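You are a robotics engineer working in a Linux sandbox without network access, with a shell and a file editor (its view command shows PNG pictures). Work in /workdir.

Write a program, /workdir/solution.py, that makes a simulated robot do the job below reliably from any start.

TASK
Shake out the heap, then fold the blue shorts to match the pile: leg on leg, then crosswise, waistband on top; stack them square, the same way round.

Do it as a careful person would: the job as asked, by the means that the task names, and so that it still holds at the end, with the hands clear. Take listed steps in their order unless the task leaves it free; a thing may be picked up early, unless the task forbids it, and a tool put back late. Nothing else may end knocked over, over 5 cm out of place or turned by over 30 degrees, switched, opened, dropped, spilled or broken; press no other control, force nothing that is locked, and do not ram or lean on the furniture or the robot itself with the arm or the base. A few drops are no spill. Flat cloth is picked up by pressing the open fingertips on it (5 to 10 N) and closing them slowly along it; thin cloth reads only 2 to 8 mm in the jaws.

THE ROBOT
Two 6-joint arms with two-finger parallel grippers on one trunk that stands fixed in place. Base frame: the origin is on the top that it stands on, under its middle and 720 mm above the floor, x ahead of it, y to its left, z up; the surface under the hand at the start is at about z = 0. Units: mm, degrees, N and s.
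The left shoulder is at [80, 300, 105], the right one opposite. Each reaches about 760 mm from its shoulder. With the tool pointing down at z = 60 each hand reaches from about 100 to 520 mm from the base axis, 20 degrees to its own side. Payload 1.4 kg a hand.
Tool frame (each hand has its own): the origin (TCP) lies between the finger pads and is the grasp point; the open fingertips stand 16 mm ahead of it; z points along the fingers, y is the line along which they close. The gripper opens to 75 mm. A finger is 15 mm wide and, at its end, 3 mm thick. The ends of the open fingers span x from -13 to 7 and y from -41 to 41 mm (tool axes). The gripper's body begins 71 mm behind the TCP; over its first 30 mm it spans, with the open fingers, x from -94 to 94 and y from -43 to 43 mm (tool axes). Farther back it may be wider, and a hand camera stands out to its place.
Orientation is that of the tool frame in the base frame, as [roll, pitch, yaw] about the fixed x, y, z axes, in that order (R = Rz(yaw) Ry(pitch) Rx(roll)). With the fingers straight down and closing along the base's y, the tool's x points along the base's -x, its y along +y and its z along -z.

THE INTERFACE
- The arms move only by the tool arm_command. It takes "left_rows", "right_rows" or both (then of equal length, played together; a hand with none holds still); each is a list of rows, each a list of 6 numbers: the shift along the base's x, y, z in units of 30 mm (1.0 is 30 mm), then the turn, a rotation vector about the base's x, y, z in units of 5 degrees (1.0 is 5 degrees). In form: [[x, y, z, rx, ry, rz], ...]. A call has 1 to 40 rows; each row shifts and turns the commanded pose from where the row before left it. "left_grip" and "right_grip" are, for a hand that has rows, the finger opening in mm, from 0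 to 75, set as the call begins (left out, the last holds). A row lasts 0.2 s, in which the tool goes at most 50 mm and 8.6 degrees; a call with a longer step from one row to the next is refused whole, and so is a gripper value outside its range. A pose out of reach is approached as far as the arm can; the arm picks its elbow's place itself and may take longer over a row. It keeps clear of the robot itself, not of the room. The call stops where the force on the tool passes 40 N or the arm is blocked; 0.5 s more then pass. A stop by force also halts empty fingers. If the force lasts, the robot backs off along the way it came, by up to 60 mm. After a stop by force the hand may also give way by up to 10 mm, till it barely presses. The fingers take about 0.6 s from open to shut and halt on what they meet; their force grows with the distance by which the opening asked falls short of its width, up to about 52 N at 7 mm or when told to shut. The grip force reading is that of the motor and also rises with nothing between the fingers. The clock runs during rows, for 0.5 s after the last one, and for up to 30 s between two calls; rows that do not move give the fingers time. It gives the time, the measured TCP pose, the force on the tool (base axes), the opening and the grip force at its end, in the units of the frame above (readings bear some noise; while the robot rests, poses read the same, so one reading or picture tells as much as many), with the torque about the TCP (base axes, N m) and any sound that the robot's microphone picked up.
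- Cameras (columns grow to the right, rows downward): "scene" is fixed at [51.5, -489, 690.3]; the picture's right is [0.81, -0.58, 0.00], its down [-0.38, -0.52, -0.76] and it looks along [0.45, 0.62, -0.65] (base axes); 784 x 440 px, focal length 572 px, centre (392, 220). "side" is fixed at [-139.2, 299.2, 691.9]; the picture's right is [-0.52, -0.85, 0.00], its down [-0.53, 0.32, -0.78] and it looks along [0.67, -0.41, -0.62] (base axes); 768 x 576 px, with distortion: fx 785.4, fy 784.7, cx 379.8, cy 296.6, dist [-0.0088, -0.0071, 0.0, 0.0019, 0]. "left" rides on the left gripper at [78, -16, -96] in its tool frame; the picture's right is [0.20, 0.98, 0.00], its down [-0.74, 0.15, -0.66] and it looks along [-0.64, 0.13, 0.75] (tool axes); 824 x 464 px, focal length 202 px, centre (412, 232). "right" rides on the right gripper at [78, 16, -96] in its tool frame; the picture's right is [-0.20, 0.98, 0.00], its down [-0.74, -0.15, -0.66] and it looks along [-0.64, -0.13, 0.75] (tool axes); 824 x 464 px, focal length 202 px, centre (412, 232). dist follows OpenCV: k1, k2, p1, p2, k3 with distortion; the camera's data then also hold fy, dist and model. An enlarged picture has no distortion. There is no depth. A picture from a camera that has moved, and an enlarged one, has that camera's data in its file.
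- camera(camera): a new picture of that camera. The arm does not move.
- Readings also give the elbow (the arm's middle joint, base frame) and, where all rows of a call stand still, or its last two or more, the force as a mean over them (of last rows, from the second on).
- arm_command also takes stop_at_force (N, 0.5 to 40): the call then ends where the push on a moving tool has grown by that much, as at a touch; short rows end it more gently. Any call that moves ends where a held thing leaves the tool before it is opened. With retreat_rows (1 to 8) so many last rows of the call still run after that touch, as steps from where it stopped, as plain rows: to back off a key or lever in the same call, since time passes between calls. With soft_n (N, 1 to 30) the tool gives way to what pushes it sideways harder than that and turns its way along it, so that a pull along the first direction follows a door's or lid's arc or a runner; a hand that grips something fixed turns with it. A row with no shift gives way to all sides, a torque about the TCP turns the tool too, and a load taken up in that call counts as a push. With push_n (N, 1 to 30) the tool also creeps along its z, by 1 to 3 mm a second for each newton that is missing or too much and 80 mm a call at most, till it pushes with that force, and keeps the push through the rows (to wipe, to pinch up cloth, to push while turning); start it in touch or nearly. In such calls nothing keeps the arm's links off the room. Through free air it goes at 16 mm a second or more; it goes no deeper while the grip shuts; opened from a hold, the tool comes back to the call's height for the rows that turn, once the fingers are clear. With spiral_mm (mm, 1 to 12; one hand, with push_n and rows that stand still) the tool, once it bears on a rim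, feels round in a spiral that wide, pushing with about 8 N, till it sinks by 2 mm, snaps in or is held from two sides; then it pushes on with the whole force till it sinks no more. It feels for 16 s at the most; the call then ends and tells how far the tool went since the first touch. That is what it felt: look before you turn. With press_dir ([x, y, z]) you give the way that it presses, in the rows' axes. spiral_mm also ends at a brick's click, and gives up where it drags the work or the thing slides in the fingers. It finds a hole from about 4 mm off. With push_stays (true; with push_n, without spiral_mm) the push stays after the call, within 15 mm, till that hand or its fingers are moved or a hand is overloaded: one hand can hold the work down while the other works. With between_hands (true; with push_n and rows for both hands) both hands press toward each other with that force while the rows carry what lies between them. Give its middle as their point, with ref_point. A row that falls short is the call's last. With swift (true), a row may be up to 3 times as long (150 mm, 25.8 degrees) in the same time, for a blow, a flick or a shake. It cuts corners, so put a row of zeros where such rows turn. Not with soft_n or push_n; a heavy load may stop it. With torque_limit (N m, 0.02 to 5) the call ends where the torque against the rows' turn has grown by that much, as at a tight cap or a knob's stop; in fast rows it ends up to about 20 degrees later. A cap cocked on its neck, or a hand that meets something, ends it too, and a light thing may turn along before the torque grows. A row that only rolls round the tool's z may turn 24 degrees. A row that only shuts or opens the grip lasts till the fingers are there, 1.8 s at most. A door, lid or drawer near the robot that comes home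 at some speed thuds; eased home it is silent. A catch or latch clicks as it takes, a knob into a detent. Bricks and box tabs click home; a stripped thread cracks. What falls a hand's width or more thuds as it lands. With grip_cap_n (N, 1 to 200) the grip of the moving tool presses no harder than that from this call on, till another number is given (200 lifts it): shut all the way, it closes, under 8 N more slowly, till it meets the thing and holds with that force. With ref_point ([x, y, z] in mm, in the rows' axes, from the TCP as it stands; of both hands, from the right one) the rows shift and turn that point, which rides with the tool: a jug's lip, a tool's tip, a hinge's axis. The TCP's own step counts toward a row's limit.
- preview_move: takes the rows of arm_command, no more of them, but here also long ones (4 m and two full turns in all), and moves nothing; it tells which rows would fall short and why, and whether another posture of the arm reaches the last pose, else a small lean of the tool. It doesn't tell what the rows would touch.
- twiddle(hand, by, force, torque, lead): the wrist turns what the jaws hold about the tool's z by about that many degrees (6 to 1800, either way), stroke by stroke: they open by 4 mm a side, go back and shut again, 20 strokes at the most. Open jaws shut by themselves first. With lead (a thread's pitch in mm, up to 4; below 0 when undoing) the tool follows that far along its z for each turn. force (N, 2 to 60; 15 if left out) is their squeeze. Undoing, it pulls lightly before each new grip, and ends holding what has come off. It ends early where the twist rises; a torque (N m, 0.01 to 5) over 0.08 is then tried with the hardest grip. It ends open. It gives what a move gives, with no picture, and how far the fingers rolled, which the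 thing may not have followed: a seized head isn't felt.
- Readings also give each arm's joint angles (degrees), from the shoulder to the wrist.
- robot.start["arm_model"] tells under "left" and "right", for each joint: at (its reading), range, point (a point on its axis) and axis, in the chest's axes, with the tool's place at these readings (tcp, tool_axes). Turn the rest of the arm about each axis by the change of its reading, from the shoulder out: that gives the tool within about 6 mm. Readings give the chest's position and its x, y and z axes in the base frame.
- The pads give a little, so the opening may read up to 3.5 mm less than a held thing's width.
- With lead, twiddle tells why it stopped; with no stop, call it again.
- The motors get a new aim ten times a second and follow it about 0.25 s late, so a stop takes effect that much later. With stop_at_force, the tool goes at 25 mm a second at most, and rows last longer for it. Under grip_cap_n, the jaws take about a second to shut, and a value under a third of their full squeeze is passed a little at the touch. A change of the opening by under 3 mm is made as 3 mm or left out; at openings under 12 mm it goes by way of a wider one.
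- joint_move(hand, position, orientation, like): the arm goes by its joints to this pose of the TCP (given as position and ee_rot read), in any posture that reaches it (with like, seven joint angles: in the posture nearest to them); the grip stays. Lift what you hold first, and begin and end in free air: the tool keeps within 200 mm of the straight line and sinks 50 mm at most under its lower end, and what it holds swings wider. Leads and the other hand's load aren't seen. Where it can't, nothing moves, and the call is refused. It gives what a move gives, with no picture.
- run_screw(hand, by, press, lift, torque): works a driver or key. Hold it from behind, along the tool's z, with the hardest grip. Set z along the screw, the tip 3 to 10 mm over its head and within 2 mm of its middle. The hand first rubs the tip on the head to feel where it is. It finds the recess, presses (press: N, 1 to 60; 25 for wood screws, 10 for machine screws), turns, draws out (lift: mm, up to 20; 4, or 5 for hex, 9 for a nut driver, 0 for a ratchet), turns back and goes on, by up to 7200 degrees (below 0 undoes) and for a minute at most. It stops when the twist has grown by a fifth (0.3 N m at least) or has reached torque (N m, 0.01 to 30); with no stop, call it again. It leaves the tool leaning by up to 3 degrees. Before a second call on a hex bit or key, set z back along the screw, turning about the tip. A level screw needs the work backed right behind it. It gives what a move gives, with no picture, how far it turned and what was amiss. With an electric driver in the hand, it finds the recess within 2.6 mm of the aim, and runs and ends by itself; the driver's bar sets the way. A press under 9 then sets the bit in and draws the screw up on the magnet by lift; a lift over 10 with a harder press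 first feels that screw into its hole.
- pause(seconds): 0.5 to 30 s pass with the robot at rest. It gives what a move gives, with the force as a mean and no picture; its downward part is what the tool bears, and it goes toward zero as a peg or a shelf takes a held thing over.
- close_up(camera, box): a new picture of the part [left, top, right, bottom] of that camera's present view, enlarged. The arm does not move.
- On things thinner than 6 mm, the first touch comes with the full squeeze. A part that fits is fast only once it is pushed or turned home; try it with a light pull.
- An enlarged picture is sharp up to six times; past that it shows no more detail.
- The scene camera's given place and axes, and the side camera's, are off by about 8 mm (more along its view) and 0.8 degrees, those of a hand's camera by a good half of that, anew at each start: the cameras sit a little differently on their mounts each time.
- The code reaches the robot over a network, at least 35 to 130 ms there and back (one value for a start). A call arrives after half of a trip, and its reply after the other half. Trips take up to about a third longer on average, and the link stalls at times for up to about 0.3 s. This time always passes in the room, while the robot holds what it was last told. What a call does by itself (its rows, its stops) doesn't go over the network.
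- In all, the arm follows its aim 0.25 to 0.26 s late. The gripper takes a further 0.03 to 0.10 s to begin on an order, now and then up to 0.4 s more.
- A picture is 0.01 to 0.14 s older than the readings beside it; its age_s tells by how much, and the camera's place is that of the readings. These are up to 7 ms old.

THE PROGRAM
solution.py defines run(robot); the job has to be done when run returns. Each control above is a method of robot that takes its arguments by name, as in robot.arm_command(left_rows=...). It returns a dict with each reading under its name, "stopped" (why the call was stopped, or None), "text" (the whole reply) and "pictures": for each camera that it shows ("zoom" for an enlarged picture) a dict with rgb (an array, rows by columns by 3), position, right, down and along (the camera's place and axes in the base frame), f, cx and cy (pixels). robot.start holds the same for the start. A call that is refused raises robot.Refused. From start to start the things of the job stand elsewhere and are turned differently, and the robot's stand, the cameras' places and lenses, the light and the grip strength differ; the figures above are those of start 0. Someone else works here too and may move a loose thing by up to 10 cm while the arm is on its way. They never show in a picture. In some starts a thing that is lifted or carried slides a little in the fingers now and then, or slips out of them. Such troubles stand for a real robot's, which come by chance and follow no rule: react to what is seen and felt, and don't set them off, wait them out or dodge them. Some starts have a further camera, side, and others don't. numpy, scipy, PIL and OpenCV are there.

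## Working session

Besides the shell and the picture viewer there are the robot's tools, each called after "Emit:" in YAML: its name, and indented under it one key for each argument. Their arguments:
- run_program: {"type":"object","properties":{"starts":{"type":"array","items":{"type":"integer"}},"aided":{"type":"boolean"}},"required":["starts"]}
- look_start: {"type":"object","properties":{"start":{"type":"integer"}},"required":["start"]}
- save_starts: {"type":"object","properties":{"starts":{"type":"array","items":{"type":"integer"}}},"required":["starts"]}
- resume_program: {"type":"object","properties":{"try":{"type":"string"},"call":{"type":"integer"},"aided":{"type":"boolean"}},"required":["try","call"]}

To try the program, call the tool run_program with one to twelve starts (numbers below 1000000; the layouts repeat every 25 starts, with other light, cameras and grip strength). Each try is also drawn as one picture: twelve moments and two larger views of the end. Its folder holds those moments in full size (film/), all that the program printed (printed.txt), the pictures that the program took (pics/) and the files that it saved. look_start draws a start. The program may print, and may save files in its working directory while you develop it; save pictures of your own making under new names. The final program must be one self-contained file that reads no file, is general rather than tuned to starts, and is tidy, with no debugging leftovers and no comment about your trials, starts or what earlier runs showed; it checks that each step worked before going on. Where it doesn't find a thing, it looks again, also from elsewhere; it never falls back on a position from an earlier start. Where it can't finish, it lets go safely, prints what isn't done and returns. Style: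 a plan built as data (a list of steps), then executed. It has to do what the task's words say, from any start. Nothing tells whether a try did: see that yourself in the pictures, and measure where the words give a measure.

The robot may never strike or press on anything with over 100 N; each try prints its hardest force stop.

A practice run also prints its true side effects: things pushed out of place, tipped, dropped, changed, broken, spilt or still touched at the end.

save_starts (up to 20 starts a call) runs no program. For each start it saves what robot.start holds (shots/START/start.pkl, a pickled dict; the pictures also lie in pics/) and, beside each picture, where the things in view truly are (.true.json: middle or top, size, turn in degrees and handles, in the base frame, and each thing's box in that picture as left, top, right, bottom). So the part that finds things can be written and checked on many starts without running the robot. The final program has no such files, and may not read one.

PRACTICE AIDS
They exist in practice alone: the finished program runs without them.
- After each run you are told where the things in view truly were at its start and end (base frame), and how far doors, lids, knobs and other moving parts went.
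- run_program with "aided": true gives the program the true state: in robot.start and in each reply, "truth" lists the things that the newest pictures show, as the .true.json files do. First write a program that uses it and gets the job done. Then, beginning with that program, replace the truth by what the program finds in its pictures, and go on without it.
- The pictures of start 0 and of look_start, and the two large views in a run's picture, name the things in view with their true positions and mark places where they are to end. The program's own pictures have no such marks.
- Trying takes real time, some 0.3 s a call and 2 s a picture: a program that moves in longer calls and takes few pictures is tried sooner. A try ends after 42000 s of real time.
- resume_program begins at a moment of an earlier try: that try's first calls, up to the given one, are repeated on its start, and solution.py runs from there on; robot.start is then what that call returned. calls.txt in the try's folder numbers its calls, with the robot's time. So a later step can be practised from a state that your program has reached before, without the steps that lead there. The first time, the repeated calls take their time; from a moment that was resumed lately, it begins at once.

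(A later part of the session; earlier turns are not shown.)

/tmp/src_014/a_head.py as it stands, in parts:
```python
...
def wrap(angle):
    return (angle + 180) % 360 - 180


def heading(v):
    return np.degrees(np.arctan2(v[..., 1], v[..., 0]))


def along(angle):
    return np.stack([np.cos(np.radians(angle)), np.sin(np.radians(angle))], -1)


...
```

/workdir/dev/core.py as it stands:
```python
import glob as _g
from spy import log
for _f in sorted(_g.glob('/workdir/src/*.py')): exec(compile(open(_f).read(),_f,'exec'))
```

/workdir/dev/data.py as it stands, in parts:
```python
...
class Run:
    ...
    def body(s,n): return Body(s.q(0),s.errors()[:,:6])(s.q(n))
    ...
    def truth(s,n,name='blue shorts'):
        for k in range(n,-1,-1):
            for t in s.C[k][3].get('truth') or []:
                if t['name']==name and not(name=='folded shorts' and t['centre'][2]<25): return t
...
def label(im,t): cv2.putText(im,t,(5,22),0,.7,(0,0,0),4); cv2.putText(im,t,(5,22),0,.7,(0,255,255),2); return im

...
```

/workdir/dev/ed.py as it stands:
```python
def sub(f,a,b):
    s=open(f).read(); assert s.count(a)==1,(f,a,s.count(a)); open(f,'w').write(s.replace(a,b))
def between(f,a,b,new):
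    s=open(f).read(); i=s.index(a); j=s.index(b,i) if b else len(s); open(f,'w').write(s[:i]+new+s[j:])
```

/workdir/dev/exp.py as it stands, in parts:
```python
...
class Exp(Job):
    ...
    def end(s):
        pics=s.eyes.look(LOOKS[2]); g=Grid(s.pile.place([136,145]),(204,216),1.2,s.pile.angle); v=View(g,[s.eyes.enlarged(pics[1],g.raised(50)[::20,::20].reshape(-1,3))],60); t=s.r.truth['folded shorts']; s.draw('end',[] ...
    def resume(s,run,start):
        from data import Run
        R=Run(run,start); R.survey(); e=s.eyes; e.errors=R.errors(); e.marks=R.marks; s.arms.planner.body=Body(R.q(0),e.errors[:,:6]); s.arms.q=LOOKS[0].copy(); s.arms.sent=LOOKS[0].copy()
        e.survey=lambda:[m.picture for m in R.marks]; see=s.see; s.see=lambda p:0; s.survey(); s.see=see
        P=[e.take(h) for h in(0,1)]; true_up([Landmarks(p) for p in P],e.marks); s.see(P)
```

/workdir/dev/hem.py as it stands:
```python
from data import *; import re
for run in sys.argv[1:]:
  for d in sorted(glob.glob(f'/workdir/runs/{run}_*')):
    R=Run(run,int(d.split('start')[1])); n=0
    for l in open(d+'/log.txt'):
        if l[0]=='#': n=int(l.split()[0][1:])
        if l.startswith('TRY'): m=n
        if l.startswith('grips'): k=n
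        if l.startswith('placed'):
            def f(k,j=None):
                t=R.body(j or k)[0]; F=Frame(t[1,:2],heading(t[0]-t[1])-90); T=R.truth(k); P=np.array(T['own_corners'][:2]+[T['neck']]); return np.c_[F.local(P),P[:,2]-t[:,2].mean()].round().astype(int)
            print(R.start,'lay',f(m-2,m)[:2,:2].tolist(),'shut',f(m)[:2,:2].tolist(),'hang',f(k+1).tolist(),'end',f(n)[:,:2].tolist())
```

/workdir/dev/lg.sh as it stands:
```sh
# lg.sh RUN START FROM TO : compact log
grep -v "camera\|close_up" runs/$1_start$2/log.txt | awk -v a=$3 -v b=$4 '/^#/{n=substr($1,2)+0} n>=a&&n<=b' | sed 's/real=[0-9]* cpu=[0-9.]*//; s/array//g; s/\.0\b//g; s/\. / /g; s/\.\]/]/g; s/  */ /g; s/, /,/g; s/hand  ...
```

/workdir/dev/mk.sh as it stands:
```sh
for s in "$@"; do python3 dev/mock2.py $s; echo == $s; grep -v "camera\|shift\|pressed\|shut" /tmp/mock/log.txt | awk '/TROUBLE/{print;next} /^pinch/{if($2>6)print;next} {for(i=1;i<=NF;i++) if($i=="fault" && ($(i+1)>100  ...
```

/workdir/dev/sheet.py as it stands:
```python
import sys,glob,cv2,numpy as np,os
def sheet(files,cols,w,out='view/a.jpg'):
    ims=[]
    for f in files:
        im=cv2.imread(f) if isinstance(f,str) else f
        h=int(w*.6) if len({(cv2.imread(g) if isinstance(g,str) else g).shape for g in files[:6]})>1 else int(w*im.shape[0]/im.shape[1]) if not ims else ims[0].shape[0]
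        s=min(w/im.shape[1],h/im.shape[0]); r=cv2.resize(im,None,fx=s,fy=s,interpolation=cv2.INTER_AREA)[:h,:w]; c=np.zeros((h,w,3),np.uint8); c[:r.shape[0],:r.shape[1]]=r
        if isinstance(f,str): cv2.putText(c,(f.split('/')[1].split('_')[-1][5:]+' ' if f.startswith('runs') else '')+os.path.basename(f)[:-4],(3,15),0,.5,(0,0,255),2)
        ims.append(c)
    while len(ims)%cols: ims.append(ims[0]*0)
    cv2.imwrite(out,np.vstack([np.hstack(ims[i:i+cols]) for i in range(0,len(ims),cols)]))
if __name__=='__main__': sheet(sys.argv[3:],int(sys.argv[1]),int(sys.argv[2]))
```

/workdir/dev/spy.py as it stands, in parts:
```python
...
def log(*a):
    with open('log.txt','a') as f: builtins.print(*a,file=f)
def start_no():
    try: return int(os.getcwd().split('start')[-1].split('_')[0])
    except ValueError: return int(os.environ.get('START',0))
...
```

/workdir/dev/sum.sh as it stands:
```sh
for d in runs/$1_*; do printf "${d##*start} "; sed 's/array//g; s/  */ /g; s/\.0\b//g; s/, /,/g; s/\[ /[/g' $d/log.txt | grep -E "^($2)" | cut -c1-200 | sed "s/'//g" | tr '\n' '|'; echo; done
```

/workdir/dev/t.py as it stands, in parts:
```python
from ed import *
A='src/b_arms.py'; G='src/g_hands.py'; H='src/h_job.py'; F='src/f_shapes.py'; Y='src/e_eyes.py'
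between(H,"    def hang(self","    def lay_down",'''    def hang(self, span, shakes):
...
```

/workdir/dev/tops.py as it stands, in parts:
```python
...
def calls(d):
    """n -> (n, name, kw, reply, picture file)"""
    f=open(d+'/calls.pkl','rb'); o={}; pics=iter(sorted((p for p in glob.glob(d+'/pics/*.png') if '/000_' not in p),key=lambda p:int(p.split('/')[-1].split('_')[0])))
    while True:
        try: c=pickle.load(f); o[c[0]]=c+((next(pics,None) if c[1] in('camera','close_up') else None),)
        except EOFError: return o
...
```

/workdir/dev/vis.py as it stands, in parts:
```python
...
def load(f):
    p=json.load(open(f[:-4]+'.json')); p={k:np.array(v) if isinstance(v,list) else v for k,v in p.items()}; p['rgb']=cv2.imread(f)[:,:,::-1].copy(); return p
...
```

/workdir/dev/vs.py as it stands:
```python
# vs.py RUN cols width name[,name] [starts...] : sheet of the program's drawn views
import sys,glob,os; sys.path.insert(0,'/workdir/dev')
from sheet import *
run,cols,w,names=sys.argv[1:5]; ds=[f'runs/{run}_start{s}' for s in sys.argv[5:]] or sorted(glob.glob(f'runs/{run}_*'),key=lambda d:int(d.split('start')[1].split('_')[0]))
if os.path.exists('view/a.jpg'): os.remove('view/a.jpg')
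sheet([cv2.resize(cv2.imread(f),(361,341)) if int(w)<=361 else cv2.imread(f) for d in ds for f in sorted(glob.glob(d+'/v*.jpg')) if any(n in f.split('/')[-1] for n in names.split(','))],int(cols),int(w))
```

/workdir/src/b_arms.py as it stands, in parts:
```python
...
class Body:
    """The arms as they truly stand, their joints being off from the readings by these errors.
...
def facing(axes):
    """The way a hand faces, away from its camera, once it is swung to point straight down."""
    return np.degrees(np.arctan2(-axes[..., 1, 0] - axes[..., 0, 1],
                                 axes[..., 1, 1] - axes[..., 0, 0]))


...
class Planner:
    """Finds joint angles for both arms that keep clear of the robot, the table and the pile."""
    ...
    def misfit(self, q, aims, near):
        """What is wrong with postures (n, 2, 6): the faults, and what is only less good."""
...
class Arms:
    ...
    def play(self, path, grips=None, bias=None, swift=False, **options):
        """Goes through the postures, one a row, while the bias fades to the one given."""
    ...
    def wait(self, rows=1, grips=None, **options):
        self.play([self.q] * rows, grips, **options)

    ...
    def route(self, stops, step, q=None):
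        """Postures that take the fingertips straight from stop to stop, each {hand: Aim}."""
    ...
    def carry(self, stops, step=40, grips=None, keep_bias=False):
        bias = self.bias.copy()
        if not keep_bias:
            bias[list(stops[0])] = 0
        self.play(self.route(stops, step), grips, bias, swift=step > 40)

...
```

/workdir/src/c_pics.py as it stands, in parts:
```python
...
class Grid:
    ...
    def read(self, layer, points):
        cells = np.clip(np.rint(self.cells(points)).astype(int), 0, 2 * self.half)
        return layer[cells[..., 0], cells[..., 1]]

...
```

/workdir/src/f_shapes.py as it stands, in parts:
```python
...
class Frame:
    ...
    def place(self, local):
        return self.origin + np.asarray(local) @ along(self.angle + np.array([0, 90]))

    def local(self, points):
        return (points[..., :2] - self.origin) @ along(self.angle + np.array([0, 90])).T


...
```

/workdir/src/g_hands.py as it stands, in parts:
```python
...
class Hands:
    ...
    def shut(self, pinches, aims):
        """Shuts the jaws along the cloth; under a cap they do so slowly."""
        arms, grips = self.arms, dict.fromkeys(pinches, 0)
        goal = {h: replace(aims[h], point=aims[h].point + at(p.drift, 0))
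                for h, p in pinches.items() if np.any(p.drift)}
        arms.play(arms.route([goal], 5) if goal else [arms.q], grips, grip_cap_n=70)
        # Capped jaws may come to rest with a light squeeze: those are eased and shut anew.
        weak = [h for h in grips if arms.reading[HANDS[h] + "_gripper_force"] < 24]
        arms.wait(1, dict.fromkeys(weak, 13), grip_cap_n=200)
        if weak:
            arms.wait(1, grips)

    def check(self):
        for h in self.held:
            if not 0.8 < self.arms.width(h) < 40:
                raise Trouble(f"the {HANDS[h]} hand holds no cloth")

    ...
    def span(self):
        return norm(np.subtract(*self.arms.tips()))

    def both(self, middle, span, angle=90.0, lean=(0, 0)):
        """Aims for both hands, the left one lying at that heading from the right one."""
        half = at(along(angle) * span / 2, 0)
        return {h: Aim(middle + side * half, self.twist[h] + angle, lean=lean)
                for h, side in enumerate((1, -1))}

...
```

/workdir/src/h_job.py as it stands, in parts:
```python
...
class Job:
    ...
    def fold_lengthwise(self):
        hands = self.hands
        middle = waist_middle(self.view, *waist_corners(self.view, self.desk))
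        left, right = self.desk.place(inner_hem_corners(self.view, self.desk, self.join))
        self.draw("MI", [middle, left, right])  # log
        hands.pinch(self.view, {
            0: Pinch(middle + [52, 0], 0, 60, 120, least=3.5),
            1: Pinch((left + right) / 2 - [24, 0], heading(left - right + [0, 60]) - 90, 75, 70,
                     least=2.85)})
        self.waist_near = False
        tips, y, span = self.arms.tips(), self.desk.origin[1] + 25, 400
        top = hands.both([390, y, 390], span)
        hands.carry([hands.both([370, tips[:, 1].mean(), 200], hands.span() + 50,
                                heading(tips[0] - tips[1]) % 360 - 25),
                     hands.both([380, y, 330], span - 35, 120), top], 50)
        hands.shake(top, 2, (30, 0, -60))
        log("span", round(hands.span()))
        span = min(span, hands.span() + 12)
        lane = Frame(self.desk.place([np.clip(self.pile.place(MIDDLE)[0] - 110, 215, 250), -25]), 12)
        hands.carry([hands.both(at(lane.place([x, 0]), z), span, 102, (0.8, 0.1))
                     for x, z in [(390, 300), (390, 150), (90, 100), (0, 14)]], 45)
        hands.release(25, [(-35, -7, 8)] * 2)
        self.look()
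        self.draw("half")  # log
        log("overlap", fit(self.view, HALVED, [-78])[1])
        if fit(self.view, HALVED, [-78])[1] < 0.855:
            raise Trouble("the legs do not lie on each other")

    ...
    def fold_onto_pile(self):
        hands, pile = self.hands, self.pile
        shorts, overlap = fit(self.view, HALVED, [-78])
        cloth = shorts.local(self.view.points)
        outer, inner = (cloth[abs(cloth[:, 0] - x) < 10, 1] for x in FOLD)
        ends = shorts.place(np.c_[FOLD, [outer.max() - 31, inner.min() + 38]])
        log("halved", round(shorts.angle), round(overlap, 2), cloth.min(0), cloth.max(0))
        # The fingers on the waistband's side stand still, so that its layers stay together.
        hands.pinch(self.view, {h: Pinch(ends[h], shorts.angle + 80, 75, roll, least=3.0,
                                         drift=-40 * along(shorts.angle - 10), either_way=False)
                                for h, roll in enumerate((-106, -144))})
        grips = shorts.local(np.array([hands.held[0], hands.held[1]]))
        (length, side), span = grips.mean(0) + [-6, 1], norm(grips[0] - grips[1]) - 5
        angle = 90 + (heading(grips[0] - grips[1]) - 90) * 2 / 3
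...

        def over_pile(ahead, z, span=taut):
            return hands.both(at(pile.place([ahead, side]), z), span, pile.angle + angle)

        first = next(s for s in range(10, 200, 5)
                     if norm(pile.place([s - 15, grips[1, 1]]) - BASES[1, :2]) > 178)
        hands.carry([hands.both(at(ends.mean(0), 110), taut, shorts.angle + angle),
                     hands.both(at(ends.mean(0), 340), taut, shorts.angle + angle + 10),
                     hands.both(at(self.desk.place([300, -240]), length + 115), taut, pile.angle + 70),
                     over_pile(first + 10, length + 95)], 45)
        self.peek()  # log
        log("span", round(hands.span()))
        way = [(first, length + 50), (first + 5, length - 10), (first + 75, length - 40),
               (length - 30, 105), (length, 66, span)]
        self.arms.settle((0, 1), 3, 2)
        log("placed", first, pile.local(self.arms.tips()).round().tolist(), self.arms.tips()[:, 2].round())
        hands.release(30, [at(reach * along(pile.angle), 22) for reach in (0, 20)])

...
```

```bash
cd /workdir; sh dev/sum.sh 030 "span|hems|overlap|grips|placed|edges|end|TROUBLE" | sed 's/overlap \(0\.[0-9][0-9]\)[0-9]*/ov \1/g'; python3 dev/hem.py 030 | sed 's/, /,/g'; python3 dev/vs.py 030 4 400 end
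```

```text
250 span 290 243|span 421 376|span 421 378|hems [486.1 165.3] [498.2 120.9]|hems [502. 141.2] [496.7 122. ]|span 369|ov 0.92|grips [[260,250],[234,43]] 205 207|span 196|placed 10 [[33,250],[13,46]] [332. 330.]|edges [-94. -31.] [256. 271.] [-92. -29. -14. -11.]|TROUBLE have the stack square an edge of the shorts lies 92 mm from the piles|end [[16,188,14],[72,217,45],[-47,116,5],[-9,133,15],[-83,-9,1]] quad [[108,224],[-39,193],[-86,-21],[102,-9]] 137|
251 span 290 247|span 369 327|span 369 329|hems [522. 193.6] [522. 193.6]|span 373|ov 0.91|grips [[249,243],[236,60]] 178 182|span 189|placed 50 [[70,254],[59,59]] [336. 325.]|edges [-60. -11.] [258. 299.] [-58. -5. -11. 16.]|TROUBLE have the stack square an edge of the shorts lies 58 mm from the piles|end [[89,231,43],[131,242,44],[-36,165,23],[57,195,48],[24,55,43]] quad [[-47,205],[-25,36],[149,24],[174,253]] 135|
252 span 290 259|span 383 340|span 383 343|hems [493.8 203.4] [545.6 164.6]|hems [541.4 179.5] [545.8 164.1]|span 356|ov 0.92|grips [[254,230],[237,40]] 185 191|span 191|placed 10 [[29,234],[19,43]] [332. 320.]|edges [-88. 17.] [256. 321.] [-88. 20. -11. 39.]|TROUBLE have the stack square an edge of the shorts lies 88 mm from the piles|end [[62,277,46],[126,257,44],[-34,227,14],[20,213,33],[-19,77,15]] quad [[-67,289],[-98,84],[77,75],[134,266]] 111|
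253 span 290 250|span 355 334|span 395 345|hems [462.5 116.5] [462.5 116.5]|span 370|ov 0.91|grips [[255,237],[238,48]] 185 190|span 191|placed 10 [[29,248],[18,47]] [335. 324.]|edges [-72. -35.] [262. 275.] [-66. -27. -9. -13.]|TROUBLE have the stack square an edge of the shorts lies 66 mm from the piles|end [[28,223,43],[77,209,48],[-63,120,1],[19,111,43],[-82,-16,2]] quad [[-6,215],[-86,-21],[131,-10],[120,251]] 103|
254 span 290 239|span 388 340|span 388 343|hems [511.7 87.2] [511.7 47.5]|hems [511.6 49.2] [511.6 49.2]|span 377|ov 0.79|TROUBLE fold leg on leg the legs do not lie on each other|TROUBLE spread the shorts by their waistband the waistband does not show|TROUBLE spread the shorts by their waistband the waistband does not show|TROUBLE spread the shorts by their waistband the waistband does not show|TROUBLE spread the shorts by their waistband the waistband does not show|
255 span 290 255|span 385 350|span 385 352|hems [483. 171.3] [481.1 86.2]|hems [475.7 107.8] [475.7 107.8]|span 375|ov 0.92|grips [[257,242],[237,45]] 193 193|span 192|placed 10 [[30,254],[19,52]] [338. 323.]|edges [-76. -33.] [258. 291.] [-75. -31. -12. 9.]|TROUBLE have the stack square an edge of the shorts lies 75 mm from the piles|end [[88,236,44],[120,216,43],[-99,176,1],[34,139,43],[-71,16,2]] quad [[39,286],[-82,25],[73,18],[130,236]] 127|
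256 span 290 239|span 395 358|span 395 361|hems [487.5 79.1] [495.5 27.1]|hems [487.1 45.1] [487.1 45.1]|span 362|ov 0.92|grips [[264,234],[242,40]] 190 190|span 178|placed 10 [[31,233],[17,50]] [328. 333.]|edges [-94. -17.] [256. 287.] [-87. -6. -15. 3.]|TROUBLE have the stack square an edge of the shorts lies 87 mm from the piles|end [[48,240,18],[120,256,43],[-96,208,1],[2,180,36],[-108,63,2]] quad [[-106,207],[-109,57],[62,14],[121,275]] 126|
257 span 290 253|span 402 348|span 402 348|hems [474.1 66. ] [474.1 66. ]|span 374|ov 0.92|grips [[256,237],[240,44]] 188 194|span 193|placed 10 [[29,247],[9,47]] [330. 318.]|edges [-94. -29.] [262. 279.] [-91. -15. -8. -10.]|TROUBLE have the stack square an edge of the shorts lies 91 mm from the piles|end [[42,201,45],[89,193,43],[-62,105,6],[1,112,43],[-53,-40,6]] quad [[73,247],[-116,123],[-72,-41],[83,-18]] 141|
258 span 290 249|span 381 354|span 381 353|hems [507.4 83.7] [504.4 43.9]|hems [503.8 45.2] [503.8 45.2]|span 372|ov 0.92|grips [[260,244],[242,43]] 197 199|span 177|placed 10 [[28,247],[15,64]] [329. 322.]|edges [-94. -11.] [260. 305.] [-85. -1. -11. 12.]|TROUBLE have the stack square an edge of the shorts lies 85 mm from the piles|end [[111,245,49],[129,233,47],[-94,194,2],[15,208,29],[-54,56,1]] quad [[11,298],[-77,42],[28,19],[128,246]] 114|
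259 span 290 244|span 381 340|span 381 344|hems [503.7 114.6] [501.3 87.3]|span 371|ov 0.91|grips [[260,249],[234,42]] 204 208|span 203|placed 10 [[29,257],[14,50]] [333. 327.]|edges [-94. -19.] [256. 301.] [-88. -13. -14. 17.]|TROUBLE have the stack square an edge of the shorts lies 88 mm from the piles|end [[44,267,23],[68,240,44],[-66,165,6],[-17,172,17],[-45,0,6]] quad [[5,287],[-94,19],[68,10],[82,263]] 130|
260 span 290 251|span 387 341|span 387 346|hems [504.5 134.1] [506.6 104.6]|span 371|ov 0.92|grips [[260,245],[242,41]] 200 202|span 202|placed 10 [[28,249],[16,41]] [330. 335.]|edges [-94. -21.] [260. 285.] [-87. -18. -11. 2.]|TROUBLE have the stack square an edge of the shorts lies 87 mm from the piles|end [[41,251,19],[86,228,44],[-77,146,9],[22,137,43],[-31,-15,13]] quad [[89,262],[-118,165],[-55,-17],[83,12]] 119|
261 span 290 257|span 380 348|span 380 348|hems [454.5 160.7] [454.5 160.7]|span 361|ov 0.91|grips [[249,247],[230,50]] 193 197|span 202|placed 10 [[29,261],[16,51]] [329. 318.]|edges [-68. 1.] [258. 343.] [-63. 10. -12. 60.]|TROUBLE have the stack square an edge of the shorts lies 63 mm from the piles|end [[46,290,11],[107,300,40],[-42,203,4],[10,196,39],[-35,39,11]] quad [[107,309],[1,330],[-35,32],[124,97]] 130|
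250 lay [[214,254],[209,248]] shut [[197,253],[176,247]] hang [[32,211,-192],[48,171,-162],[-71,-40,-208]] end [[31,220],[51,184],[-56,-44]]
251 lay [[212,208],[167,215]] shut [[205,213],[162,219]] hang [[16,175,-210],[49,177,-152],[-25,-19,-247]] end [[21,190],[50,188],[-24,1]]
252 lay [[233,197],[191,245]] shut [[217,199],[170,232]] hang [[17,192,-213],[64,183,-154],[-64,-5,-238]] end [[22,197],[67,188],[-59,0]]
253 lay [[222,225],[200,223]] shut [[193,225],[163,222]] hang [[-1,220,-192],[31,192,-157],[-82,-34,-215]] end [[20,230],[47,202],[-76,-22]]
255 lay [[216,227],[205,234]] shut [[189,217],[166,226]] hang [[37,187,-182],[67,148,-134],[-61,-49,-218]] end [[45,201],[73,162],[-57,-35]]
256 lay [[207,201],[205,247]] shut [[179,202],[176,245]] hang [[-6,197,-193],[47,169,-171],[-92,-14,-224]] end [[-3,191],[49,168],[-82,-23]]
257 lay [[228,233],[199,227]] shut [[209,230],[170,198]] hang [[18,204,-208],[34,171,-158],[-65,-37,-212]] end [[23,220],[42,185],[-53,-23]]
258 lay [[223,237],[200,236]] shut [[190,239],[164,236]] hang [[59,143,-185],[78,132,-136],[-70,-27,-226]] end [[64,162],[84,147],[-67,-23]]
259 lay [[217,250],[199,237]] shut [[180,256],[159,240]] hang [[18,227,-178],[55,189,-142],[-60,-35,-228]] end [[29,236],[61,198],[-44,-32]]
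260 lay [[213,256],[208,234]] shut [[183,262],[172,237]] hang [[20,245,-185],[47,193,-165],[-71,-26,-228]] end [[22,239],[49,193],[-56,-40]]
261 lay [[198,231],[182,226]] shut [[194,235],[177,231]] hang [[28,209,-198],[61,194,-164],[-56,-33,-215]] end [[27,227],[65,218],[-56,-23]]
```

View /workdir/view/a.jpg

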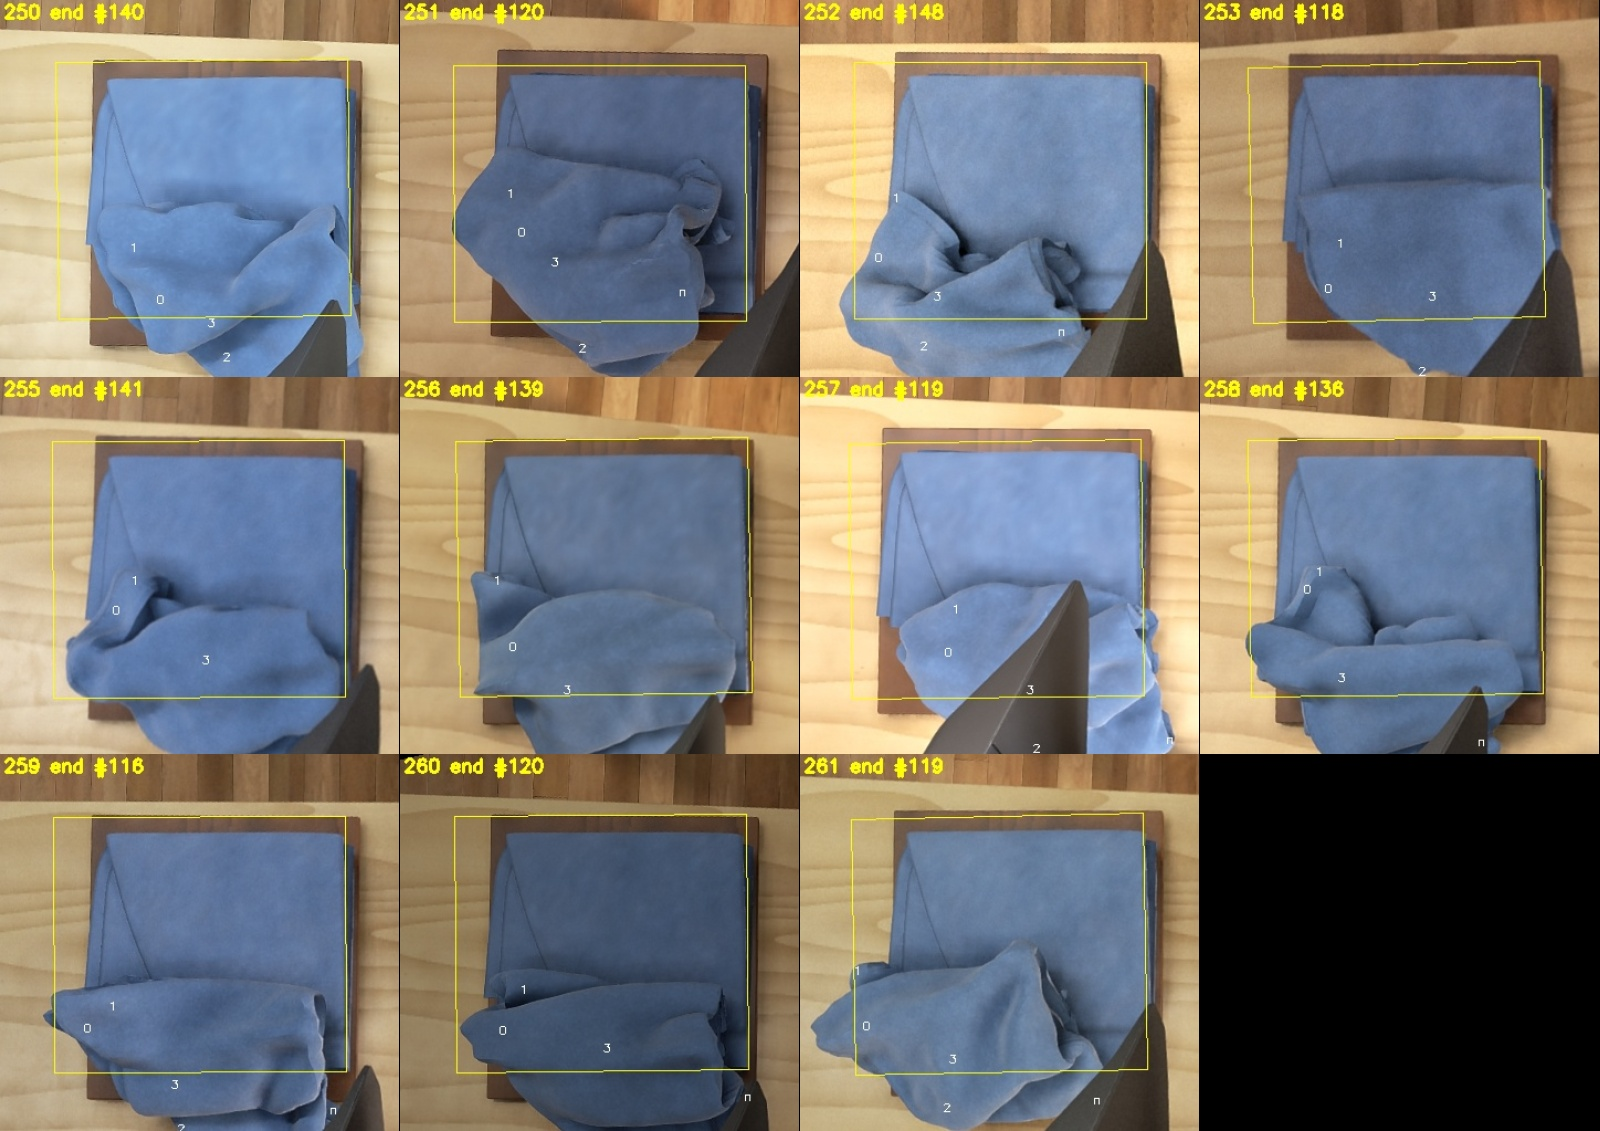

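```bash
cd /workdir && python3 - <<'E'
import sys; sys.path.insert(0,'dev')
from ed import *
sub('src/h_job.py',"(length - 30, 105), (length, 66, span)]\n","(length - 30, 105), (length, 66, span)]\n        hands.carry([over_pile(*stop) for stop in way], 30)\n")
E
cat > /tmp/a.py <<'E'
import sys; sys.path.insert(0,'/workdir/dev')
from data import *
for run in sys.argv[1:]:
  for d in sorted(glob.glob(f'/workdir/runs/{run}_*')):
    R=Run(run,int(d.split('start')[1])); n=0
    for l in open(d+'/log.txt'):
        if l[0]=='#': n=int(l.split()[0][1:])
        if l.startswith('TRY'): m=n
        if l.startswith('grips'): k=n
        if l.startswith('placed'):
            def f(k):
                t,A,_=R.body(k); F=Frame(t[1,:2],heading(t[0]-t[1])-90); G=Frame(np.zeros(2),F.angle); P=np.array(R.truth(k)['own_corners'][:2]); return np.r_[np.degrees(np.arcsin(G.local(A[0,:,2]))),wrap(facing(A[0])-F.angle),t[0,2]-t[1,2]].round(),F.local(P)[:,1]
            print(R.start,f(m)[0],f(k+1)[0],(f(k+2)[1]-f(m)[1]).round())
E
python3 /tmp/a.py 027 030 | sed 's/  */ /g'; python3 dev/vs.py 030 4 361 pair,MI,half 254; ls runs/030_start254/v*jpg; for s in 258 255 256; do python3 -c "
import pickle,glob; print(pickle.load(open(glob.glob('runs/030_start$s/v*half.pkl')[0],'rb'))[0])"; done
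```

```text
201 [ 6. 8. 86. -4.] [ 15. -33. 56. -6.] [-52. -85.]
205 [ 6. 21. 81. -3.] [ 17. -37. 55. -4.] [-26. -32.]
208 [ 9. 25. 83. -1.] [ 24. -49. 49. -2.] [ -64. -104.]
209 [ 7. 17. 86. -7.] [ 24. -39. 61. -6.] [-22. -70.]
215 [ 6. 8. 87. -2.] [ 18. -44. 53. -6.] [-99. -95.]
217 [ 4. 17. 82. -7.] [ 16. -31. 58. -7.] [-30. -26.]
221 [ 5. -1. 86. -8.] [ 15. -37. 54. -6.] [-86. -46.]
224 [ 7. 19. 84. -2.] [ 20. -37. 59. -6.] [-30. -66.]
227 [ 6. 18. 86. -7.] [ 16. -37. 57. -5.] [-69. -81.]
241 [ 5. 16. 82. -5.] [ 15. -36. 53. -7.] [-31. -47.]
250 [ 7. 22. 85. -6.] [ 20. -40. 57. 6.] [-39. -75.]
251 [ 5. 9. 87. -6.] [ 14. -35. 57. -3.] [-35. -43.]
252 [ 6. 17. 84. -7.] [ 15. -38. 53. 7.] [ -8. -51.]
253 [ 6. 13. 85. -3.] [ 20. -37. 61. 1.] [-12. -37.]
255 [ 7. 18. 84. -4.] [ 15. -39. 54. 7.] [-31. -78.]
256 [ 8. 17. 86. -7.] [ 21. -48. 52. -1.] [ -5. -77.]
257 [ 5. 5. 87. -7.] [ 16. -46. 48. 2.] [-21. -24.]
258 [ 9. 26. 82. -2.] [ 22. -50. 50. 6.] [ -97. -107.]
259 [ 6. 17. 86. -6.] [ 23. -37. 62. 4.] [-28. -52.]
260 [ 7. 18. 84. -3.] [ 21. -41. 54. 5.] [-17. -45.]
261 [ 6. 20. 83. -8.] [ 14. -36. 54. 2.] [-27. -38.]
runs/030_start254/v00_heap.jpg
runs/030_start254/v01_first.jpg
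runs/030_start254/v02_pair.jpg
runs/030_start254/v03_MI.jpg
runs/030_start254/v04_half.jpg
109
111
111
```

View /workdir/view/a.jpg

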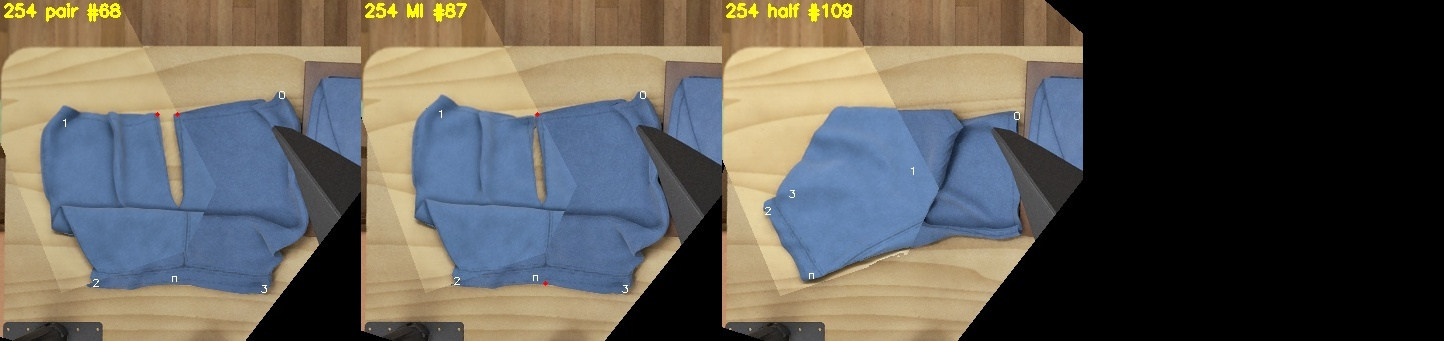

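```bash
cd /workdir && sh dev/lg.sh 030 254 88 104 170 | grep -v "^pinch"; cat > /tmp/b.py <<'E'
import sys,re; sys.path.insert(0,'/workdir/dev')
from data import *; from sheet import *
ims=[]
for run in ('027','030'):
  for d in sorted(glob.glob(f'/workdir/runs/{run}_*')):
    R=Run(run,int(d.split('start')[1])); n=0; out=[]
    for l in open(d+'/log.txt'):
        if l[0]=='#': n=int(l.split()[0][1:])
        if l.startswith('TRY') and ('(3.0, 75' in l or '(2.85, 75' in l):
            hs=HANDS if '(3.0, 75' in l else HANDS[1:]; out+=['|']+[f"{R.C[n][3][h+'_grip_width']}/{R.C[n][3][h+'_gripper_force']:.0f}>{R.C[n+2][3][h+'_grip_width']}" for h in hs]
        if l.startswith('grips') and run=='030':
            p=load(R.C[n+2][4]); c=R.body(n+1)[0].mean(0)-[0,0,80]; A=np.array([p['right'],p['down'],p['along']]); s=A@(c-p['position']); u,v=p['cx']+p['f']*s[0]/s[2],p['cy']+p['f']*s[1]/s[2]; w=int(p['f']*420/s[2])
            ims.append(label(cv2.resize(cv2.getRectSubPix(np.ascontiguousarray(p['rgb'][...,::-1]),(w,w),(u,v)),(400,400),interpolation=cv2.INTER_CUBIC),str(R.start)))
    print(R.start,*out)
sheet(ims[:8],4,400)
E
python3 /tmp/b.py
```

```text
#88 t=145.6 11 {'left_grip': 60,'right_grip': 75} L[213 42 68] F[0 -0 -0] w60.1/0 R[472 59 80] F[-0 -1 -0] w74.9/0 n[187 53 2] 
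#91 t=147.2 4 L[216 40 43] F[-0 -0 1] w60.1/0 R[477 56 58] F[0 0 1] w74.9/0 n[187 53 2] 
#92 t=147.9 1 L[215 42 35] F[-1 -0 1] w60.1/0 R[482 55 38] F[-2 -2 -1] w74.9/0 n[187 53 2] 
#93 t=148.8 1 L[216 40 36] F[0 0 1] w60.1/0 R[480 54 32] F[2 2 -0] w74.9/0 n[187 53 2] 
#94 t=150.8 6 L[215 41 16] F[-3 3 14] w59.7/0 R[478 54 23] F[-1 -1 13] w74.9/0 n[190 48 2] 
#95 t=156.4 1 {'grip_cap_n': 70,'left_grip': 0,'right_grip': 0} L[219 36 16] F[-1 1 14] w4.7/59 R[478 52 23] F[-3 -2 9] w3.9/16 n[198 39 15] 
#96 t=157.4 1 {'grip_cap_n': 200,'right_grip': 13} L[219 36 16] F[-2 1 13] w4.7/59 R[478 53 23] F[-2 -3 8] w12.9/0 n[198 39 15] 
#97 t=162.9 1 {'left_grip': 0,'right_grip': 0} L[219 36 16] F[-1 1 13] w4.7/59 R[478 53 23] F[-3 -2 10] w4.7/7 n[198 39 15] 
TRY 7 {0: (3.5,60,4.7,([3.3,-5.5,6 ])),1: (2.85,75,4.7,([-2.6,-2.4,4.5]))}
#98 t=164.9 4 L[216 37 43] F[0 1 -2] w4.7/59 R[478 51 44] F[2 2 -0] w3.5/59 n[195 42 39] 
#99 t=169.8 19 {} L[376 259 388] F[-2 -4 -4] w4.3/58 R[374 -122 398] F[1 3 0] w3.1/59 n[374 278 405] 
#100 t=172.1 8 {} L[381 256 388] F[-2 -3 -2] w4.3/59 R[371 -126 396] F[-0 2 -3] w3.1/59 n[380 275 405] 
span 377
#101 t=178.7 27 {} L[204 203 28] F[2 -1 1] w4.3/59 R[279 -166 35] F[2 2 1] w3.1/59 n[213 214 46] 
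#102 t=184.2 1 {'left_grip': 25,'right_grip': 25} L[201 209 26] F[0 0 -1] w25.4/0 R[280 -169 34] F[-0 0 1] w25/0 n[203 225 32] 
#103 t=186.8 9 L[173 207 96] F[0 0 -2] w25.4/0 R[256 -177 96] F[-0 1 -1] w25/0 n[192 223 16] 
#104 t=190.7 16 {'left_grip': 75,'right_grip': 75} L[251 175 487] F[-1 -1 -2] w74.9/0 R[415 -295 405] F[-1 2 -2] w74.9/0 n[192 223 16] 
201 | 4.3/17>4.3 | 7.0/46>6.6 6.2/32>6.2
205 | 4.6/13>4.6 | 6.8/28>6.5 8.4/54>6.8
208 | 6.2/21>5.1 | 5.9/34>5.7 7.6/31>6.2
209 | 6.5/24>6.3 | 6.5/37>6.1 10.8/54>7.8
212
215 | 3.2/56>3.2 | 6.2/28>5.5 8.5/56>6.5
217 | 2.5/12>74.8 | 2.2/51>74.8 | 2.2/51>45.4 | 0.0/39>74.8 | 0.0/39>74.5 | 0.0/37>45.4 | 3.6/51>3.6 | 7.8/16>7.0 8.4/50>7.0
219 | 8.6/27>3.5
221 | 2.7/53>74.9 | 2.6/53>74.6 | 2.7/53>45.4 | 4.5/54>3.7 | 6.1/37>5.8 6.1/41>5.1
224 | 3.7/42>3.5 | 6.2/32>6.1 6.2/28>5.3
227 | 3.6/58>3.6 | 6.4/43>5.7 6.4/32>5.3
241 | 3.6/36>3.6 | 6.0/43>5.6 7.2/11>6.8
250 | 4.3/11>4.3 | 6.2/33>5.3 7.1/44>6.8
251 | 3.6/51>3.6 | 6.0/20>5.2 6.5/36>6.2
252 | 5.0/58>4.7 | 5.9/39>5.9 7.8/45>5.3
253 | 3.7/44>3.7 | 6.1/33>6.1 8.3/47>8.0
254 | 4.7/7>3.1
255 | 4.8/11>4.5 | 6.0/37>5.7 8.1/34>7.5
256 | 4.3/56>4.1 | 4.6/56>4.3 8.5/43>7.6
257 | 4.7/54>4.4 | 7.5/41>5.5 9.1/54>7.0
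258 | 4.8/10>4.6 | 7.6/36>7.2 10.3/48>7.2
259 | 3.9/58>3.9 | 7.4/51>6.9 6.2/43>5.8
260 | 3.5/51>3.5 | 6.6/42>5.9 8.0/27>6.3
261 | 3.9/39>3.9 | 7.0/16>6.5 7.5/37>6.5
```

View /workdir/view/a.jpg

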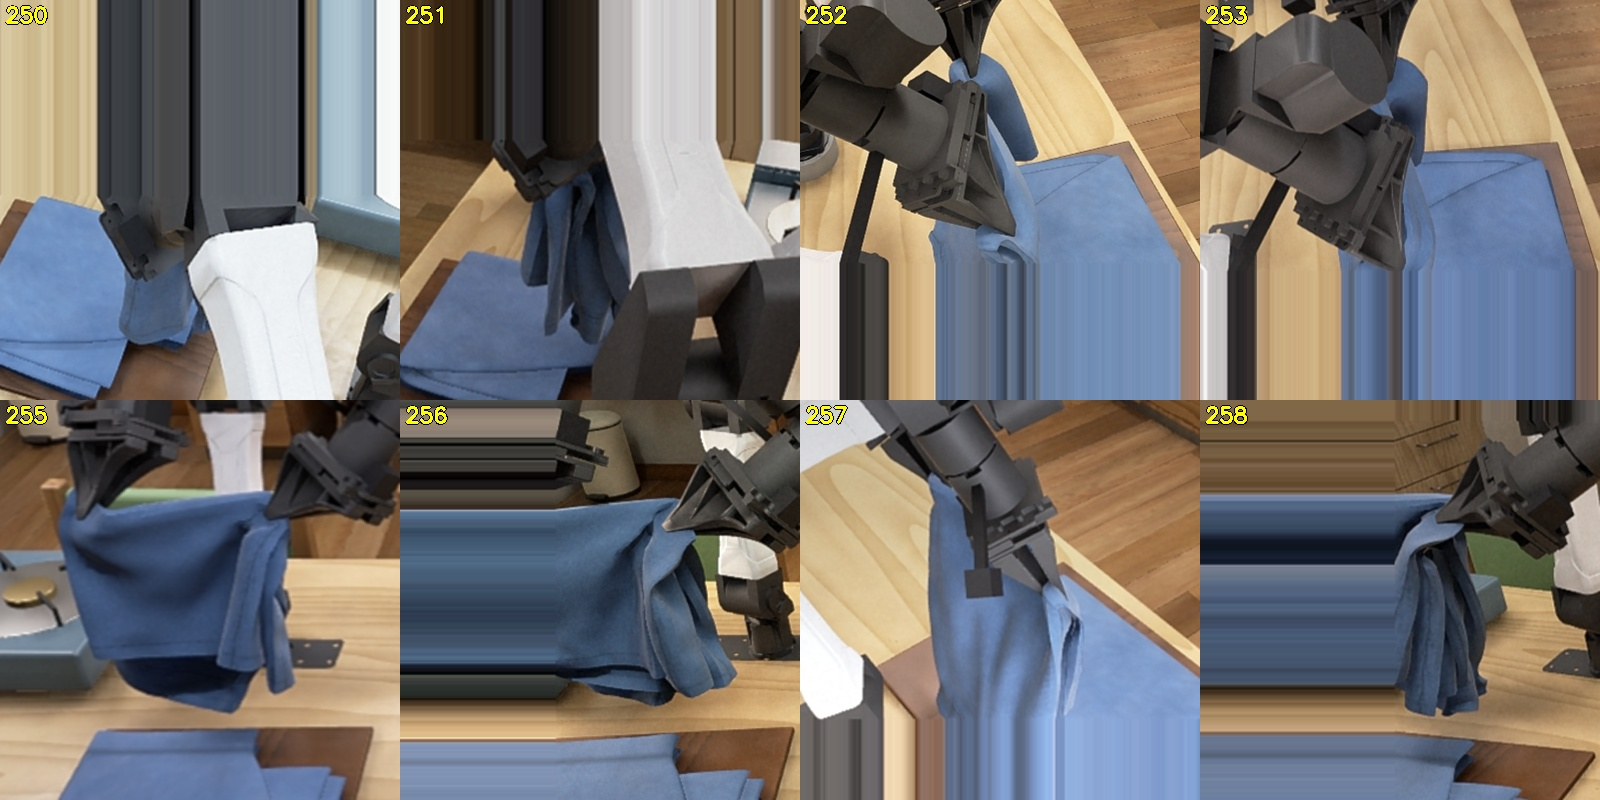

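```bash
cd /workdir && cat > /tmp/a.py <<'E'
import sys; sys.path.insert(0,'/workdir/dev')
from data import *
import collections
D=collections.defaultdict(list)
for d in sorted(glob.glob(f'/workdir/runs/0*')):
    try: C=calls(d)
    except Exception as e: continue
    ns=[n for n,c in C.items() if c[1]=='arm_command']; cap=None
    for i,n in enumerate(ns[:-2]):
        cap=C[n][2].get('grip_cap_n',cap)
        for h in HANDS:
            if C[n][2].get(h+'_grip')==0 and C[ns[i-1]][3][h+'_grip_width']>11 and C[n][3][h+'_grip_width']>1:
                D[cap,len(C[n][2].get(h+'_rows',[]))>1,C[ns[i-1]][3][h+'_grip_width']>20].append([C[k][3][h+'_gripper_force'] for k in ns[i:i+3]]+[C[n][3]['time_s']-C[ns[i-1]][3]['time_s'],int(d.split('/')[-1][:3])])
for k in sorted(D,key=str): a=np.array(D[k]); print(k,len(a),sorted(set(a[:,4].astype(int).tolist())),*np.percentile(a[:,:4],[0,5,15,50,100],axis=0).T.round())
E
python3 /tmp/a.py | sed 's/  */ /g; s/\. / /g'; ls runs/030_start254/film | tr '\n' ' '; grep -A12 "def shut" old/src_020/g_hands.py
```

```text
(200, False, False) 44 [15, 16, 19, 20, 30] [ 6 7 9 27 59.] [ 5 7 11 43 59.] [ 5 7 10 44 59.] [1 1 1 1 6.]
(200, False, True) 54 [15, 16, 18, 20] [ 8 12 24 52 58.] [ 0 0 0 52 59.] [ 0 0 0 52 58.] [1 1 1 1 6.]
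(25, False, True) 245 [15, 17, 19, 20] [16 22 23 26 58.] [14 23 38 52 60.] [ 0 0 28 51 60.] [2 2 2 3 5.]
(25, True, True) 48 [18, 19, 20] [ 0 1 4 13 50.] [14 20 23 40 58.] [ 0 0 17 33 58.] [3 3 3 3 5.]
(50, False, True) 294 [10, 11, 12, 13, 14] [ 5 10 17 50 60.] [ 5 10 24 51 60.] [ 0 9 22 52 60.] [1 1 2 2 6.]
(7, False, True) 15 [15, 16] [ 4 4 4 5 42.] [ 5 9 17 44 55.] [ 0 0 1 32 54.] [3 3 5 5 6.]
(70, False, True) 257 [24, 25, 26, 27, 28, 30] [ 6 9 15 51 60.] [ 0 0 12 51 60.] [ 0 7 16 51 60.] [1 1 1 2 6.]
(70, True, True) 64 [24, 27, 30] [11 19 31 40 58.] [ 0 17 31 40 58.] [10 21 29 38 58.] [1 2 3 3 4.]
(None, False, True) 37 [10] [ 8 9 13 37 54.] [ 6 6 12 42 59.] [ 9 12 20 52 59.] [1 2 2 2 6.]
00_0s.png 01_14s.png 02_30s.png 03_44s.png 04_66s.png 05_79s.png 06_95s.png 07_108s.png 08_129s.png 09_146s.png 10_179s.png 11_193s.png     def shut(self, pinches, aims):
        """Shuts the jaws slowly along the cloth, then squeezes it."""
        arms, grips = self.arms, dict.fromkeys(pinches, 0)
        goal = {h: replace(aims[h], point=aims[h].point + at(p.drift, 0))
                for h, p in pinches.items() if np.any(p.drift)}
        arms.play(arms.route([goal], 5) if goal else [arms.q], grips, grip_cap_n=25)
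        arms.wait(1, grips, grip_cap_n=200)

    def check(self):
        for h in self.held:
            if not 0.8 < self.arms.width(h) < 40:
                raise Trouble(f"the {HANDS[h]} hand holds no cloth")
```

```bash
cd /workdir && python3 - <<'E'
import sys; sys.path.insert(0,'dev')
from ed import *
between('src/g_hands.py','        """Shuts the jaws along','    def check(self)','''        """Shuts the jaws slowly along the cloth, then squeezes it."""
        arms, grips = self.arms, dict.fromkeys(pinches, 0)
        goal = {h: replace(aims[h], point=aims[h].point + at(p.drift, 0))
                for h, p in pinches.items() if np.any(p.drift)}
        arms.play(arms.route([goal], 5) if goal else [arms.q], grips, grip_cap_n=25)
        arms.wait(1, grips, grip_cap_n=200)

''')
E
cat > /tmp/a.py <<'E'
import sys; sys.path.insert(0,'/workdir/dev')
from core import *; from scipy.optimize import least_squares
np.set_printoptions(suppress=True,precision=2,linewidth=200)
P=Planner(Body(PARKED))
for mid in ((335,-255),(400,-310),(445,-372)):
  for ahead,z in ((10,240),(85,210),(245,66)):
    tip=np.array([mid[0]-136+ahead,mid[1]+100,z]); out=[]
    for pl in (17,0):
      best=[]
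      for q0 in ([-60,30,60,40,0,-115],[-80,30,60,40,-40,-115],[-50,30,60,40,40,-115]):
        def f(x):
            q=PARKED.copy(); q[0]=x; t,A,_=P.body(q); r=-A[0,:,0]*np.cos(np.radians(pl))+A[0,:,2]*np.sin(np.radians(pl))
            return np.r_[P.misfit(q[None],{},q)[0][0],t[0]-tip,5*(r-[0,1,0])]
        s=least_squares(f,q0); best.append((s.cost,s.x,s.fun[-3:]/5+[0,1,0]))
      c,x,r=min(best,key=lambda b:b[0]); out+=[x.round(),r]
    print(tip,*out)
E
python3 /tmp/a.py | sed 's/  */ /g; s/\. / /g'
```

```text
[ 209 -155 240] [ -75 28 44 85 -20 -115.] [ 0.78 0.61 -0.14] [ -77 10 78 55 -25 -115.] [0.67 0.74 0.06]
[ 284 -155 210] [ -78 11 98 24 -53 -115.] [0.6 0.8 0.05] [ -77 7 107 11 -50 -115.] [0.38 0.92 0.05]
[ 444 -155 66] [ -62 39 96 -9 -55 -115.] [ 0.33 0.94 -0 ] [ -62 40 101 -20 -55 -115.] [0.06 1 0.01]
[ 274 -210 240] [ -75 31 51 62 -35 -115.] [ 0.72 0.69 -0.03] [ -77 15 91 18 -44 -115.] [ 0.47 0.88 -0.01]
[ 349 -210 210] [ -73 27 81 19 -55 -115.] [0.51 0.86 0 ] [ -73 25 89 5 -55 -115.] [ 0.25 0.97 -0 ]
[ 509 -210 66] [ -59 58 61 7 -55 -115.] [0.29 0.96 0 ] [ -59 57 69 -6 -55 -115.] [ 0.01 1 -0 ]
[ 319 -272 240] [ -75 28 85 -7 -46 -103.] [ 0.7 0.71 -0.07] [ -75 28 86 -8 -45 -105.] [ 0.47 0.88 -0.05]
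[ 394 -272 210] [ -71 50 43 33 -55 -115.] [0.47 0.88 0 ] [ -71 45 58 17 -55 -115.] [0.21 0.98 0 ]
[ 554 -272 66] [-58 81 30 -8 -52 -99.] [ 0.38 0.93 -0.01] [ -58 81 30 -6 -52 -102.] [ 0.1 1 -0 ]
```

```bash
cd /workdir && python3 - <<'E'
import sys; sys.path.insert(0,'dev')
from ed import *
f='src/h_job.py'
sub(f,"outer.max() - 31,",'outer.max() - self.V["inset"],')
sub(f,"""        def over_pile(ahead, z, span=taut):
            return hands.both(at(pile.place([ahead, side]), z), span, pile.angle + angle)
""","""        def over_pile(ahead, z, span=taut, lean=self.V["lean"]):
            aims = hands.both(at(pile.place([ahead, side]), z), span, pile.angle + angle)
            aims[0].lean = lean * along(pile.angle + self.V["way"])
            return aims
""")
sub(f,"(length - 30, 105), (length, 66, span)]","(length - 30, 105, taut, 0.3), (length, 66, span, 0)]")
sub(f,"""        log("span", round(hands.span()))
        way =""","""        log("span", round(hands.span()), self.arms.q[0].round(), (self.arms.body(self.arms.q)[1][0] @ [-95, 0, 29]).round())
        way =""")
E
cat > solution.py <<'E'
import sys; sys.path.insert(0,'/workdir/dev')
from exp import *
def run(robot):
    j=Exp(robot); j.V=eval(os.environ.get('VAR') or open('/workdir/V.txt').read()); log('VARIANT',j.V)
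    j.resume('030',start_no())
    j.fold_onto_pile(); j.end()
E
for v in "lean=0,way=0" "lean=1,way=0" "lean=1.2,way=20" "lean=2,way=30"; do VAR="dict(pull=50,inset=31,$v)" sh dev/mk.sh 258 | grep -v "^pinch\|==" | cut -c1-250; grep "^span" /tmp/mock/log.txt; done; grep "^#10[3-6]" runs/030_start258/log.txt | cut -c1-80
```

```text
span 246 [ -62.   40.   30.   56.    0. -115.] [ 76.  40. -50.]
span 246 [ -69.   40.   30.   57.  -22. -115.] [ 75.  59. -29.]
span 246 [ -71.   40.   30.   56.  -28. -115.] [ 73.  63. -24.]
span 246 [ -72.   41.   30.   56.  -34. -115.] [ 71.  67. -18.]
#103 t=184.1 real=3625 cpu=0.14 9  L[181. 214.  97.] F[ 1.  1. -1.] w24.4/0 R[ 2
#104 t=187.8 real=3636 cpu=0.10 15 {'swift': True, 'left_grip': 75, 'right_grip'
#105 t=188.6 real=3638 cpu=0.00 1  L[253. 177. 486.] F[ 0. -0. -0.] w75.0/0 R[ 4
#106 t=None real=3639 cpu=0.00 camera left ([[518, -183, 9], [515, -162, 27], [3
```

```bash
cd /workdir && echo "dict(pull=50,inset=15,lean=0,way=0)" > V.txt
```

```text
(no output)
```

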